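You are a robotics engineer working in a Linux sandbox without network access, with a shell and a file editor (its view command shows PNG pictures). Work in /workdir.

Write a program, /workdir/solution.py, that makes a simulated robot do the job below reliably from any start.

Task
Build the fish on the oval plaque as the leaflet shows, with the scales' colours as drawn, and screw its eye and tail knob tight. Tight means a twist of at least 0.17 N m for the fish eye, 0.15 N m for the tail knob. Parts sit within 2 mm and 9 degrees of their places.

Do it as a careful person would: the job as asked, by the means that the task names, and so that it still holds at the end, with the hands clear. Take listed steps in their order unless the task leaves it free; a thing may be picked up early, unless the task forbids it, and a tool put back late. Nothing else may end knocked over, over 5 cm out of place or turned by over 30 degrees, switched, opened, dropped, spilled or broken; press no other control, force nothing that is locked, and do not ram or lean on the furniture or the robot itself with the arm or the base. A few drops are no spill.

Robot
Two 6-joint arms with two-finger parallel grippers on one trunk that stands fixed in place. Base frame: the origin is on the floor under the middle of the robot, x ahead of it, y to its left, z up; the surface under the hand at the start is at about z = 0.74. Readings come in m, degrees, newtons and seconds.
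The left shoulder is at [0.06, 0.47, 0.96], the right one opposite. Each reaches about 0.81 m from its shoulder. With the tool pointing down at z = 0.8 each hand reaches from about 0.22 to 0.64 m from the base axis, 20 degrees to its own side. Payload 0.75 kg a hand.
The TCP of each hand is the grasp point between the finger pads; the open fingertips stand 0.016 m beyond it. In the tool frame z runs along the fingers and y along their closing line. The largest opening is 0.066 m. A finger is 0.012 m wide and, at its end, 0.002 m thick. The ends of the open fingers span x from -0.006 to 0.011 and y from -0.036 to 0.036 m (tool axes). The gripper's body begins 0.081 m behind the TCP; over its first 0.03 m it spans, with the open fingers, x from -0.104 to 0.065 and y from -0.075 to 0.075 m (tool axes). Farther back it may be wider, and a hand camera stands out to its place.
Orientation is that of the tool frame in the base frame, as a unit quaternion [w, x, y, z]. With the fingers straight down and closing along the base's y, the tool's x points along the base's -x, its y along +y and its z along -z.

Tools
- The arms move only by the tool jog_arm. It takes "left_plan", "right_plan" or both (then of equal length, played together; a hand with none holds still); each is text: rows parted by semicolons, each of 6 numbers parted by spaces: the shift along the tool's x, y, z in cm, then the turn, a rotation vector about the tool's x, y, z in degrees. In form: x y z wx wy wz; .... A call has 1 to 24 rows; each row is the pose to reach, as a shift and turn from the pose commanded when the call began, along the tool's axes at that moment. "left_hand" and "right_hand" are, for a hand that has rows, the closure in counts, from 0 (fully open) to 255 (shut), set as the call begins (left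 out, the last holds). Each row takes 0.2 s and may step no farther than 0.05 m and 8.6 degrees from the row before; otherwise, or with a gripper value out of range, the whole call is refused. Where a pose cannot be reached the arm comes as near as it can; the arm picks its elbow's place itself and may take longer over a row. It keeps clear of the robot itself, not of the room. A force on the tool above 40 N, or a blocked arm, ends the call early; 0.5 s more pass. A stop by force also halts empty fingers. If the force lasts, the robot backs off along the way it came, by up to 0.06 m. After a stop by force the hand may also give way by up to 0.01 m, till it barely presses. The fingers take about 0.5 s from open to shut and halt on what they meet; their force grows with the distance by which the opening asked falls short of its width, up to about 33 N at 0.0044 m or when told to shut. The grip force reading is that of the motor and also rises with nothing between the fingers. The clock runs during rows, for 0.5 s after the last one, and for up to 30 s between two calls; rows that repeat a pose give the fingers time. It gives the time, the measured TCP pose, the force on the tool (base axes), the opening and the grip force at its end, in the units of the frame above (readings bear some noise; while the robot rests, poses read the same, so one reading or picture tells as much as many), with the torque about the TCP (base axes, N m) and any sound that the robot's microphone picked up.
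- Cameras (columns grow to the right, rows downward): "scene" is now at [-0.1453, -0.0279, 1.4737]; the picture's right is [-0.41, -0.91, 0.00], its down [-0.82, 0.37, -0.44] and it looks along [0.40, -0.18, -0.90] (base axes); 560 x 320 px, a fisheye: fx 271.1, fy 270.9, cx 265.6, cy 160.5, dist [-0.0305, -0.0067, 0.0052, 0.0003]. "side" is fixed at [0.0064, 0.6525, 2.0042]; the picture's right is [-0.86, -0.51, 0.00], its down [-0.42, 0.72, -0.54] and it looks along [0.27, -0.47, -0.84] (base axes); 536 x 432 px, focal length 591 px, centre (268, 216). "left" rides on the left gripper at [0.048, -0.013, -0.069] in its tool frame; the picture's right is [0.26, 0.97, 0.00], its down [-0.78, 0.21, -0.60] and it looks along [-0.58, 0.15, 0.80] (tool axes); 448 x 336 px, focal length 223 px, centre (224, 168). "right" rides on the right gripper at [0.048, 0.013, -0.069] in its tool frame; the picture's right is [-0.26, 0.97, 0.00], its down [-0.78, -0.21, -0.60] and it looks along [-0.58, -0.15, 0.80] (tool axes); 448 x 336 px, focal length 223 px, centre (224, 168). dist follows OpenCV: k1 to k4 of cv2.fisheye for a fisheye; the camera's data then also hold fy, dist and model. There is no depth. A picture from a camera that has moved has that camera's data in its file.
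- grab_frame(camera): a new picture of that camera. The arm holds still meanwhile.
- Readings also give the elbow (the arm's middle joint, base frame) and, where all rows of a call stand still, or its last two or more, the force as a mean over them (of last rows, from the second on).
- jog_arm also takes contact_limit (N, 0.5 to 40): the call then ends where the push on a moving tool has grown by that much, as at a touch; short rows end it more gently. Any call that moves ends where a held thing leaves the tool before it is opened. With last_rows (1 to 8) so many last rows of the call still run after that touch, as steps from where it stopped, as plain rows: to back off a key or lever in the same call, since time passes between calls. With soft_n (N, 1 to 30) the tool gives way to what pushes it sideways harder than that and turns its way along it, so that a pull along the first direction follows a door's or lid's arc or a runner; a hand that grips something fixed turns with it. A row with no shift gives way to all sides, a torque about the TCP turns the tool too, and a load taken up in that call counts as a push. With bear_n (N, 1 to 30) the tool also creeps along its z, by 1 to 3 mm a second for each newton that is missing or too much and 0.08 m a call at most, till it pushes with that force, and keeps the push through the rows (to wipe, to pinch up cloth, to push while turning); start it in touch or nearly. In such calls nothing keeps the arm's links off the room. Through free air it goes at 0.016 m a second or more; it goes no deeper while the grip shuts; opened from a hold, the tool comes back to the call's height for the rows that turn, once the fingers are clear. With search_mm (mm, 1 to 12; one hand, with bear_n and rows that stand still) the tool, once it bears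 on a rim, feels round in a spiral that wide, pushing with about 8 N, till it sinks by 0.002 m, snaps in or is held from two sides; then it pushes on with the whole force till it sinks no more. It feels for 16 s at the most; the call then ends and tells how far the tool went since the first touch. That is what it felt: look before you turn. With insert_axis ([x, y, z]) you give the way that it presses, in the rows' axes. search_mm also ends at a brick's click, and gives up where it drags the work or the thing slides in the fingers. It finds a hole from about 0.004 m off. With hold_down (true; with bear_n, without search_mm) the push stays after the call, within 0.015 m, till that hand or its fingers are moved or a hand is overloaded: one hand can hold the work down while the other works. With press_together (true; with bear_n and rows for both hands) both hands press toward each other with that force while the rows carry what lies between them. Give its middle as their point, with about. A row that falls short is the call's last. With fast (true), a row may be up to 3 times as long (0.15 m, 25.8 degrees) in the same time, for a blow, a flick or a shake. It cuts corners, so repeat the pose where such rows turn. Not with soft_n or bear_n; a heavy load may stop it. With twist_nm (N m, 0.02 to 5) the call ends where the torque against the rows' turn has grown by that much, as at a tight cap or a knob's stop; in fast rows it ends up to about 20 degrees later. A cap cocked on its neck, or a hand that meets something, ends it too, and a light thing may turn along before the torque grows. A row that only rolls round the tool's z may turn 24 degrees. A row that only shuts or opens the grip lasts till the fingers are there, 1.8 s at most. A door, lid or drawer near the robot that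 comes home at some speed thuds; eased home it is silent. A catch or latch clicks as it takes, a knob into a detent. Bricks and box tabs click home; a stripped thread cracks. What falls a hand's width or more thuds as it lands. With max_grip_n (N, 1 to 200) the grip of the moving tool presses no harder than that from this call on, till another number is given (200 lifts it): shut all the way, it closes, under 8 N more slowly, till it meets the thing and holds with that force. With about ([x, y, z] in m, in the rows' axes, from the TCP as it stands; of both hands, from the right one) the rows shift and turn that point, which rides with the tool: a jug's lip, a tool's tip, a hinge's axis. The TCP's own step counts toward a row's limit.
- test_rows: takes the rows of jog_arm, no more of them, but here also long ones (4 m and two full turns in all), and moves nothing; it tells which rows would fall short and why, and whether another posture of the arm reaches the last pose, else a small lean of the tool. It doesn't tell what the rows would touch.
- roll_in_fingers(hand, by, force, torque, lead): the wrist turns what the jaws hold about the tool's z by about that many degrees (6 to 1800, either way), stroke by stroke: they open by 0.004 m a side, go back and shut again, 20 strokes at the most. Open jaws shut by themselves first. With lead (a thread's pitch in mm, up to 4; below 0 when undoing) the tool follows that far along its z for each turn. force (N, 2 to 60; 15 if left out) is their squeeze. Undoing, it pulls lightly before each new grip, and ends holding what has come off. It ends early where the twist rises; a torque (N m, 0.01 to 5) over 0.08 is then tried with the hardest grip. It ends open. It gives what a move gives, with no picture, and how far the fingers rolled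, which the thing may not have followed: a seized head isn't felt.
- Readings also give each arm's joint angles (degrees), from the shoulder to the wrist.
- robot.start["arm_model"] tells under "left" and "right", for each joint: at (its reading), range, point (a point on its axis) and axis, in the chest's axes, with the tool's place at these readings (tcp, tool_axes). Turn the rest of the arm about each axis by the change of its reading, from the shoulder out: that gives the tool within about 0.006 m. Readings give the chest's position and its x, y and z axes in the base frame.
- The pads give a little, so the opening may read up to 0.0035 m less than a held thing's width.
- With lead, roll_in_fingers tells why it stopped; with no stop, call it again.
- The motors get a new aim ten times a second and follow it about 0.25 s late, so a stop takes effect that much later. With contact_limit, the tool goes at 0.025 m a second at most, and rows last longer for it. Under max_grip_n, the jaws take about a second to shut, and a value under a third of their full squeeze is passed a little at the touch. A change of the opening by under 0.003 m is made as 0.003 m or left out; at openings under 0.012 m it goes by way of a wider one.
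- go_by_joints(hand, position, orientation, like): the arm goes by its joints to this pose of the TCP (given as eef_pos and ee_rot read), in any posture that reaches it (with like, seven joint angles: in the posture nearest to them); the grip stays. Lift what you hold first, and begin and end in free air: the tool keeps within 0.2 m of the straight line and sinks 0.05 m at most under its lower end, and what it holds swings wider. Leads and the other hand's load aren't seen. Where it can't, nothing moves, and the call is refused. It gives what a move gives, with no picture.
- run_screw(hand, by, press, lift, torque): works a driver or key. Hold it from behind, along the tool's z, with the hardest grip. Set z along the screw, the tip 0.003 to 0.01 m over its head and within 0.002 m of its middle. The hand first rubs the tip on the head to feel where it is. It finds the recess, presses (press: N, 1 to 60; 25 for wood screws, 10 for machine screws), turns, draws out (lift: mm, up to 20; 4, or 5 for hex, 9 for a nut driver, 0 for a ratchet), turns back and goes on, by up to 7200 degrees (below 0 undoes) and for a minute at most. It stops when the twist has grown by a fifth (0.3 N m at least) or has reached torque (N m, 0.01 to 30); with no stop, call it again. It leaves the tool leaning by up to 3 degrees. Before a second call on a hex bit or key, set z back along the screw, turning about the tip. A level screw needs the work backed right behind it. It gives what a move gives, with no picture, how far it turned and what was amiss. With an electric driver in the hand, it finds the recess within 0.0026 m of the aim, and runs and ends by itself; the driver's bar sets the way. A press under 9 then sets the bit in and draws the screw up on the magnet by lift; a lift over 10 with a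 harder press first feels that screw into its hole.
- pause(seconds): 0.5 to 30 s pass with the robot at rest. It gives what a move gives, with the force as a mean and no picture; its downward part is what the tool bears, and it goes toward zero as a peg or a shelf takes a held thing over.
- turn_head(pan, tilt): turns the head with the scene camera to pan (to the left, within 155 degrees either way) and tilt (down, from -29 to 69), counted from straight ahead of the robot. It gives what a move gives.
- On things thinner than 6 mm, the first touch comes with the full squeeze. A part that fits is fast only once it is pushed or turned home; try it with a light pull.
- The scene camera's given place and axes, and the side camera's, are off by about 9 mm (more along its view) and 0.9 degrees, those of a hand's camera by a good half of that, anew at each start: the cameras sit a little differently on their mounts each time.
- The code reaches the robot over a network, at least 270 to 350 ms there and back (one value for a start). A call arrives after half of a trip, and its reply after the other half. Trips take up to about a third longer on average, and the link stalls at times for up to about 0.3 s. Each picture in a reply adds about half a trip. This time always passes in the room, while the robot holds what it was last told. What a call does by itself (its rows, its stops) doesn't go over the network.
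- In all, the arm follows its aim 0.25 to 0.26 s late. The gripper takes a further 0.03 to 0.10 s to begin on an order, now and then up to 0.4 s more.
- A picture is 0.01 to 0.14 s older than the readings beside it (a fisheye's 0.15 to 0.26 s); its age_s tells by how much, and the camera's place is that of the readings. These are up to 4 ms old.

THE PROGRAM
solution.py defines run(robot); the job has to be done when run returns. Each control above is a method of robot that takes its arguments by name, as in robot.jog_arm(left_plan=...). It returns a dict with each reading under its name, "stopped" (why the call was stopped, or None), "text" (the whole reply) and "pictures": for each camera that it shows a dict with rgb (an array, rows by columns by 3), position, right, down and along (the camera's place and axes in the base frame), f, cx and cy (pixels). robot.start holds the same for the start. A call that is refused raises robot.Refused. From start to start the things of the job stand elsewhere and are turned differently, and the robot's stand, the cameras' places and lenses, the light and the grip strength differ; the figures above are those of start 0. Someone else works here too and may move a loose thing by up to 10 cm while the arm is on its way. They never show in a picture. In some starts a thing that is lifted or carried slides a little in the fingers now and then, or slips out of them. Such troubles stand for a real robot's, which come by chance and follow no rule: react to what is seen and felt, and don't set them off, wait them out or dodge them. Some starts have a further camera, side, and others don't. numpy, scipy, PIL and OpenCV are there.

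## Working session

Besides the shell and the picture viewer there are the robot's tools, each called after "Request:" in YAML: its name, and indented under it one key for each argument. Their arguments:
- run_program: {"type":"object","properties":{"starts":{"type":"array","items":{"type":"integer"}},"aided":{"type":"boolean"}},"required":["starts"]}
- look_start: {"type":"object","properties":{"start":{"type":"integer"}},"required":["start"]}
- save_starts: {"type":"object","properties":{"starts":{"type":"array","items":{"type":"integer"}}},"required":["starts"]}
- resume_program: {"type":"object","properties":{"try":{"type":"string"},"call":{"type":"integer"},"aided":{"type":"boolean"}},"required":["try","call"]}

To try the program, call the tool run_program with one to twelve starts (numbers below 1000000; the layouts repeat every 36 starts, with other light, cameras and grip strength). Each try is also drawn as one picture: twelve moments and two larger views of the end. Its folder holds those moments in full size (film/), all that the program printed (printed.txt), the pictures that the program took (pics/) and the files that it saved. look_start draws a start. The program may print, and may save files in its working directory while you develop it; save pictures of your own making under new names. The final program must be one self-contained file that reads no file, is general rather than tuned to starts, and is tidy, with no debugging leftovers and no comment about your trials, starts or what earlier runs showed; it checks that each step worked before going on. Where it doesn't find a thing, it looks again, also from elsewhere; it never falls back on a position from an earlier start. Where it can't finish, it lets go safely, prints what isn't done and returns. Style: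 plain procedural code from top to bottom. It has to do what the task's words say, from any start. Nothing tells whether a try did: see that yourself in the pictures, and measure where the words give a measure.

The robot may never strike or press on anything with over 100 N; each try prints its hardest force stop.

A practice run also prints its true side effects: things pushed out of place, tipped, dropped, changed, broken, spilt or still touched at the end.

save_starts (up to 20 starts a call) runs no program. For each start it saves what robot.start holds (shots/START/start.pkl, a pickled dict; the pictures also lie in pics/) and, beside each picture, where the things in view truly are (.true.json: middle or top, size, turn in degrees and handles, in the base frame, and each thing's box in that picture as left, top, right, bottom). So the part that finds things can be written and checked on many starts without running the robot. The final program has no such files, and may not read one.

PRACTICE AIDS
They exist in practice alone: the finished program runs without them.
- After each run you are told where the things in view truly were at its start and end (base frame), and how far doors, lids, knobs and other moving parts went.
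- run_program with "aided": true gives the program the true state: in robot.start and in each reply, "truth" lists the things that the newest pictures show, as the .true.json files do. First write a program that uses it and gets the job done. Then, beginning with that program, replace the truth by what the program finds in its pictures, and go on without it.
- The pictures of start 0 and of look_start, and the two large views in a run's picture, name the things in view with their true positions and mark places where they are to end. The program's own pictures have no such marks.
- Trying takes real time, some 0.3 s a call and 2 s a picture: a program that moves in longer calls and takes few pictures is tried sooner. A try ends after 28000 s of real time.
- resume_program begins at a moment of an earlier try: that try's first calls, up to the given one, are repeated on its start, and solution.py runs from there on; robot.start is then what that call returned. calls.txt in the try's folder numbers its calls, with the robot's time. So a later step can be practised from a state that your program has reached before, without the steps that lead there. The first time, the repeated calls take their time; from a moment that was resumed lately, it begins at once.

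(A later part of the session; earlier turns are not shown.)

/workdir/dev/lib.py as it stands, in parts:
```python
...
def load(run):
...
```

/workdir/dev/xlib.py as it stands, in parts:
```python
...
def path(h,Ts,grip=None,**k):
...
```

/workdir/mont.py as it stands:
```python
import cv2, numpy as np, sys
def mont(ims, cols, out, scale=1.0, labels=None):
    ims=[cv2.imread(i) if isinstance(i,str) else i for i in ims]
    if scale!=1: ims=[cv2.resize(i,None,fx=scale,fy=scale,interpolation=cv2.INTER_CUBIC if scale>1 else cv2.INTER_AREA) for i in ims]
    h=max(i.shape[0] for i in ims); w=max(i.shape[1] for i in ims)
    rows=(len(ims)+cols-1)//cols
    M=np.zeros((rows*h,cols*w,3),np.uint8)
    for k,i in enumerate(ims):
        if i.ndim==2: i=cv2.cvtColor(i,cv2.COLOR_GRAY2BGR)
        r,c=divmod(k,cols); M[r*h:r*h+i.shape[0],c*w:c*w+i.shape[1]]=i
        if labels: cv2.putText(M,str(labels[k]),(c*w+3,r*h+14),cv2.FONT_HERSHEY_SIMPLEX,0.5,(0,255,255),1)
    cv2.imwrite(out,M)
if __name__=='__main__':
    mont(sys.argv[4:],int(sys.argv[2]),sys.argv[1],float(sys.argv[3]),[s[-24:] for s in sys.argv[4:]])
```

```bash
cd /workdir; cat > /tmp/rec.py <<'E'
import glob,cv2,numpy as np,sys,json,pickle
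eps=[]
for d in sorted(glob.glob('runs/033_start*')):
    ps=sorted([p for p in glob.glob(d+'/pics/*.json') if not p.split('/')[-1].startswith('000')],key=lambda p:int(p.split('/')[-1].split('_')[0]))
    J=[json.load(open(p)) for p in ps]
    z=np.array([j['position'][2] for j in J]); n=[int(p.split('/')[-1].split('_')[0]) for p in ps]
    first=np.argmax(z<0.87)
    hi=[i for i in range(first,len(z)) if z[i]>0.965]
    st=[i for k,i in enumerate(hi) if k==0 or (z[hi[k-1]:i]<0.87).any()]
    print(d[-3:],[n[i] for i in st],'| all high:',[n[i] for i in hi])
    eps+=[(d[-3:],[ps[k][:-4]+'png' for k in (i-2,i-1,i)]) for i in st]
pickle.dump(eps,open('/tmp/eps.pkl','wb')); print(len(eps))
E
python3 /tmp/rec.py
```

```text
103 [] | all high: []
104 [87, 317] | all high: [87, 317]
105 [253, 800] | all high: [253, 800, 803]
106 [] | all high: []
107 [396, 423, 680, 708, 738] | all high: [396, 423, 680, 708, 738]
108 [] | all high: []
109 [780] | all high: [780, 782]
110 [] | all high: []
111 [] | all high: []
112 [] | all high: []
113 [360, 483, 557, 677, 895] | all high: [360, 483, 557, 677, 895, 897, 899]
114 [344, 368, 500, 767] | all high: [344, 368, 500, 767]
19
```

```bash
cd /workdir; cat > /tmp/rec2.py <<'E'
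import pickle,sys
sys.path.insert(0,'/workdir')
from mont import mont
eps=pickle.load(open('/tmp/eps.pkl','rb'))
for name,part in (('a',eps[:10]),('b',eps[10:])):
    ims=[p for s,ps in part for p in ps]; L=[s+' '+p.split('/')[-1][:-4] for s,ps in part for p in ps]
    mont(ims,6,f'v/{name}.png',0.72,L)
E
python3 /tmp/rec2.py
```

```text
(no output)
```

View /workdir/v/a.png

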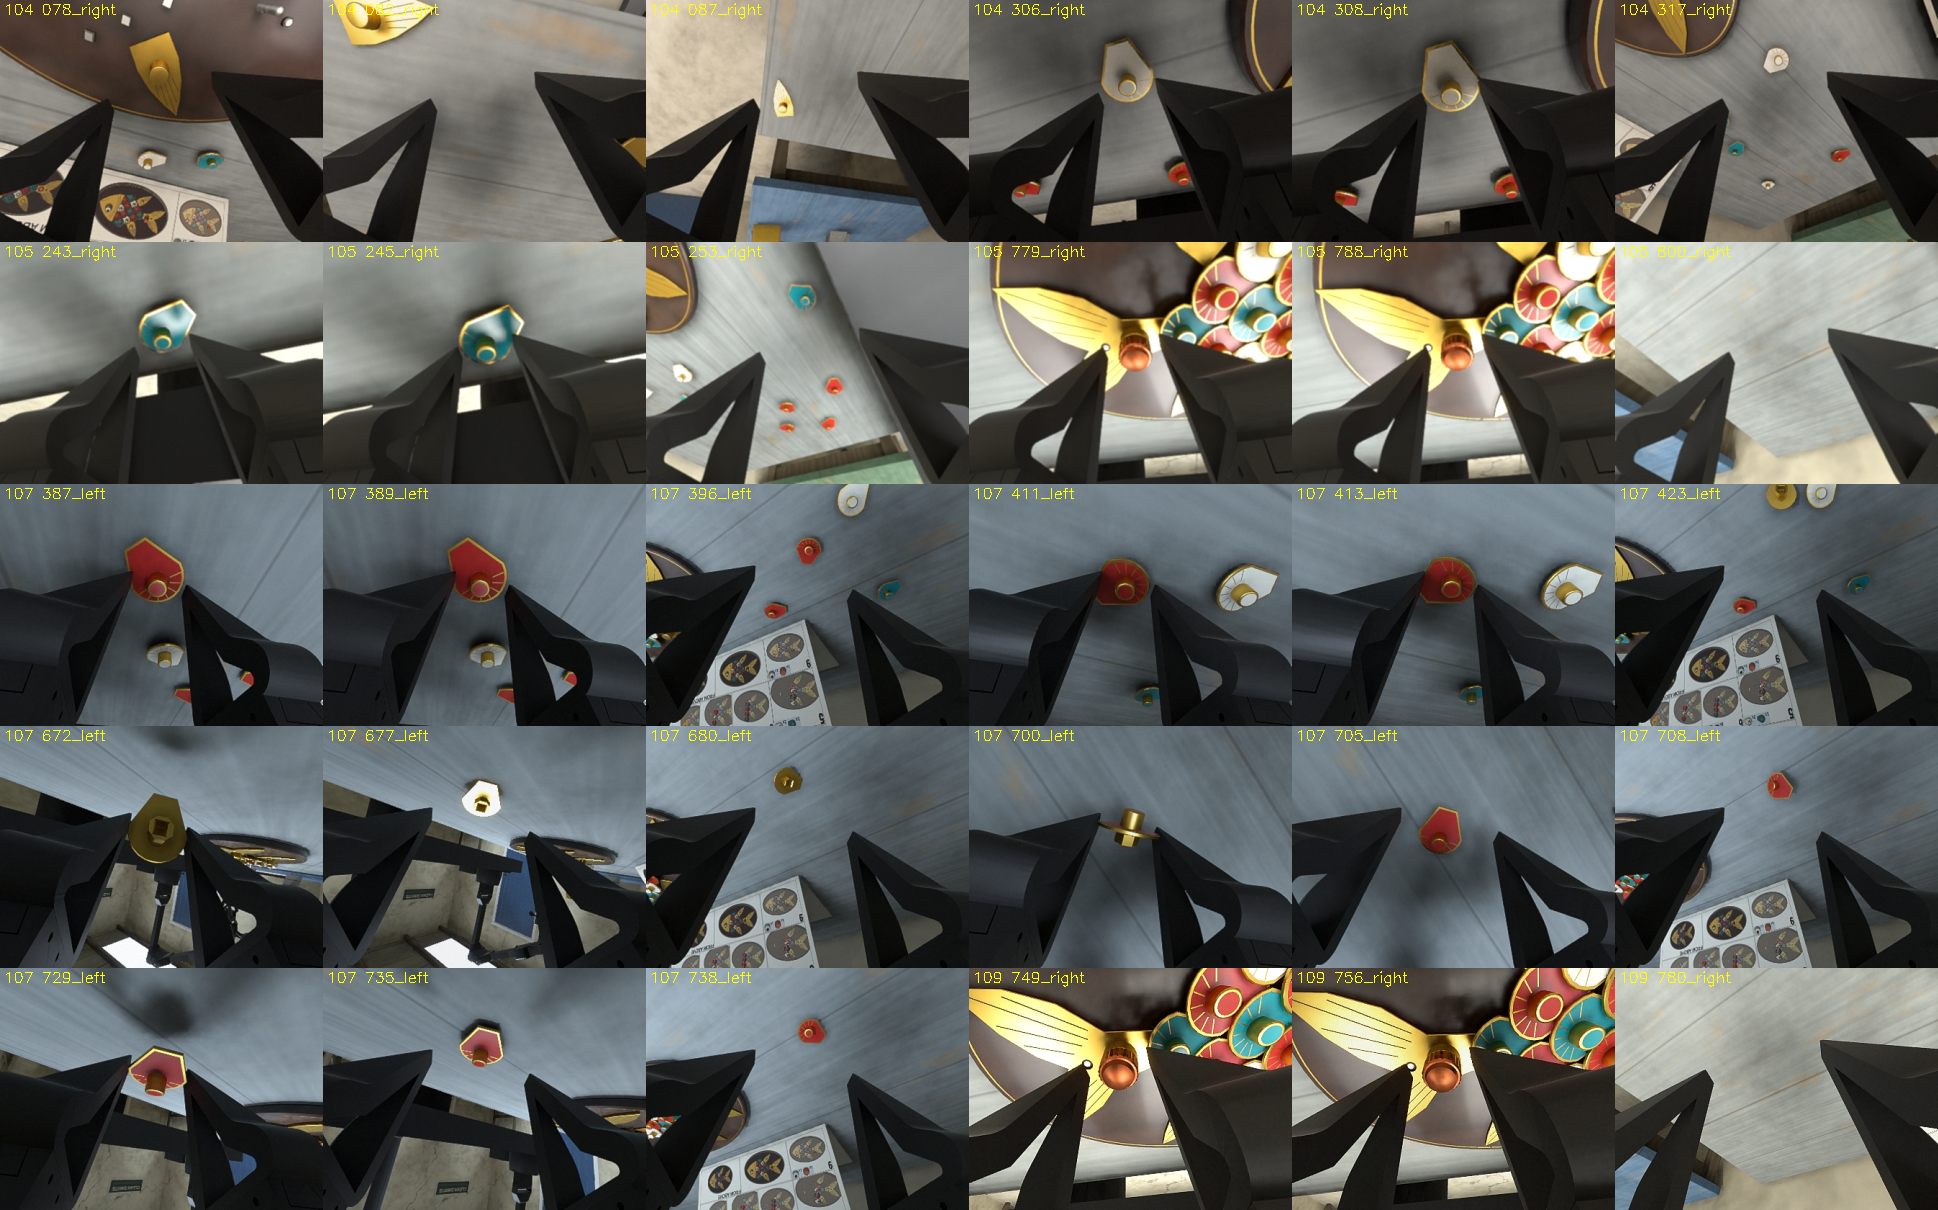

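View /workdir/v/b.png

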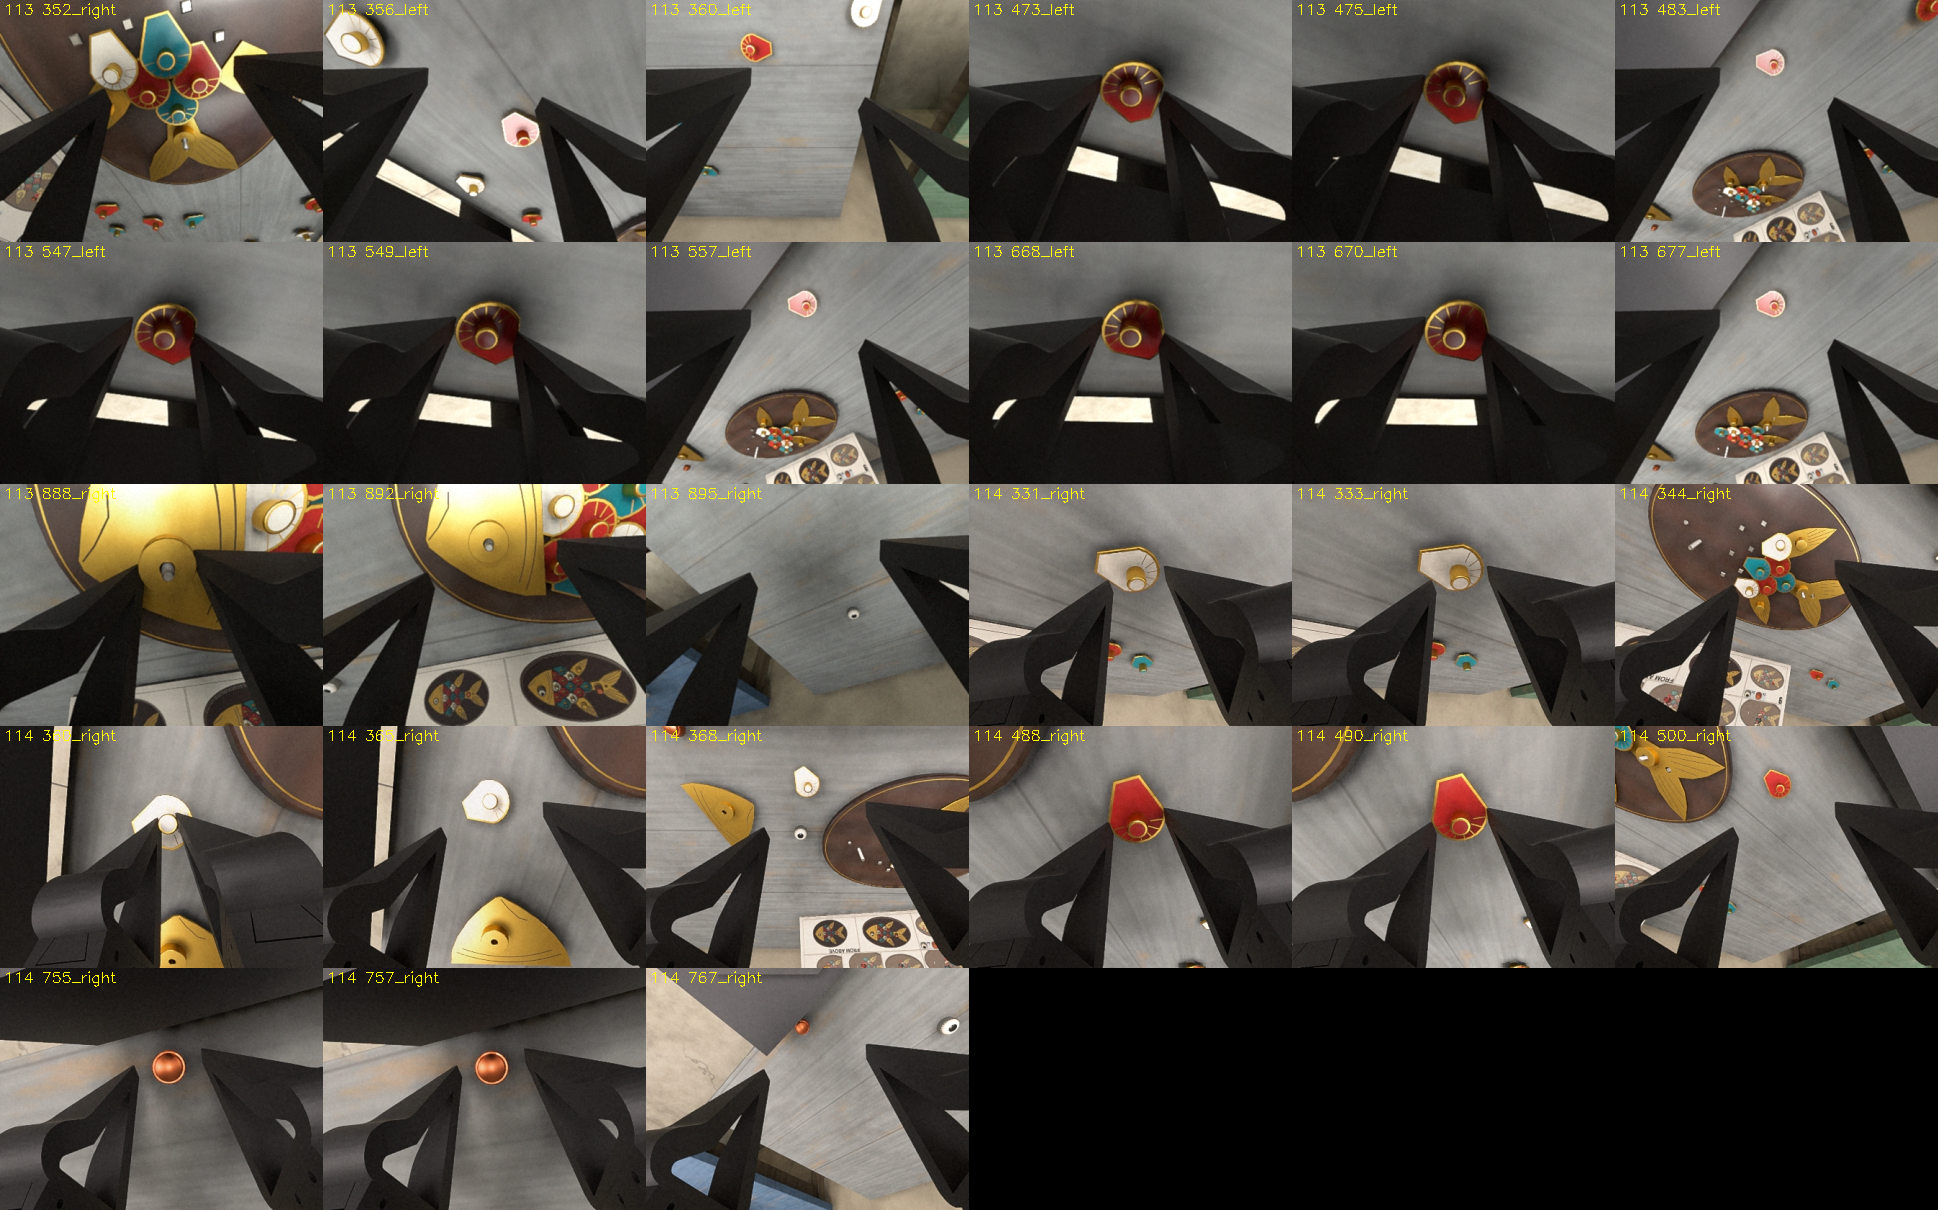

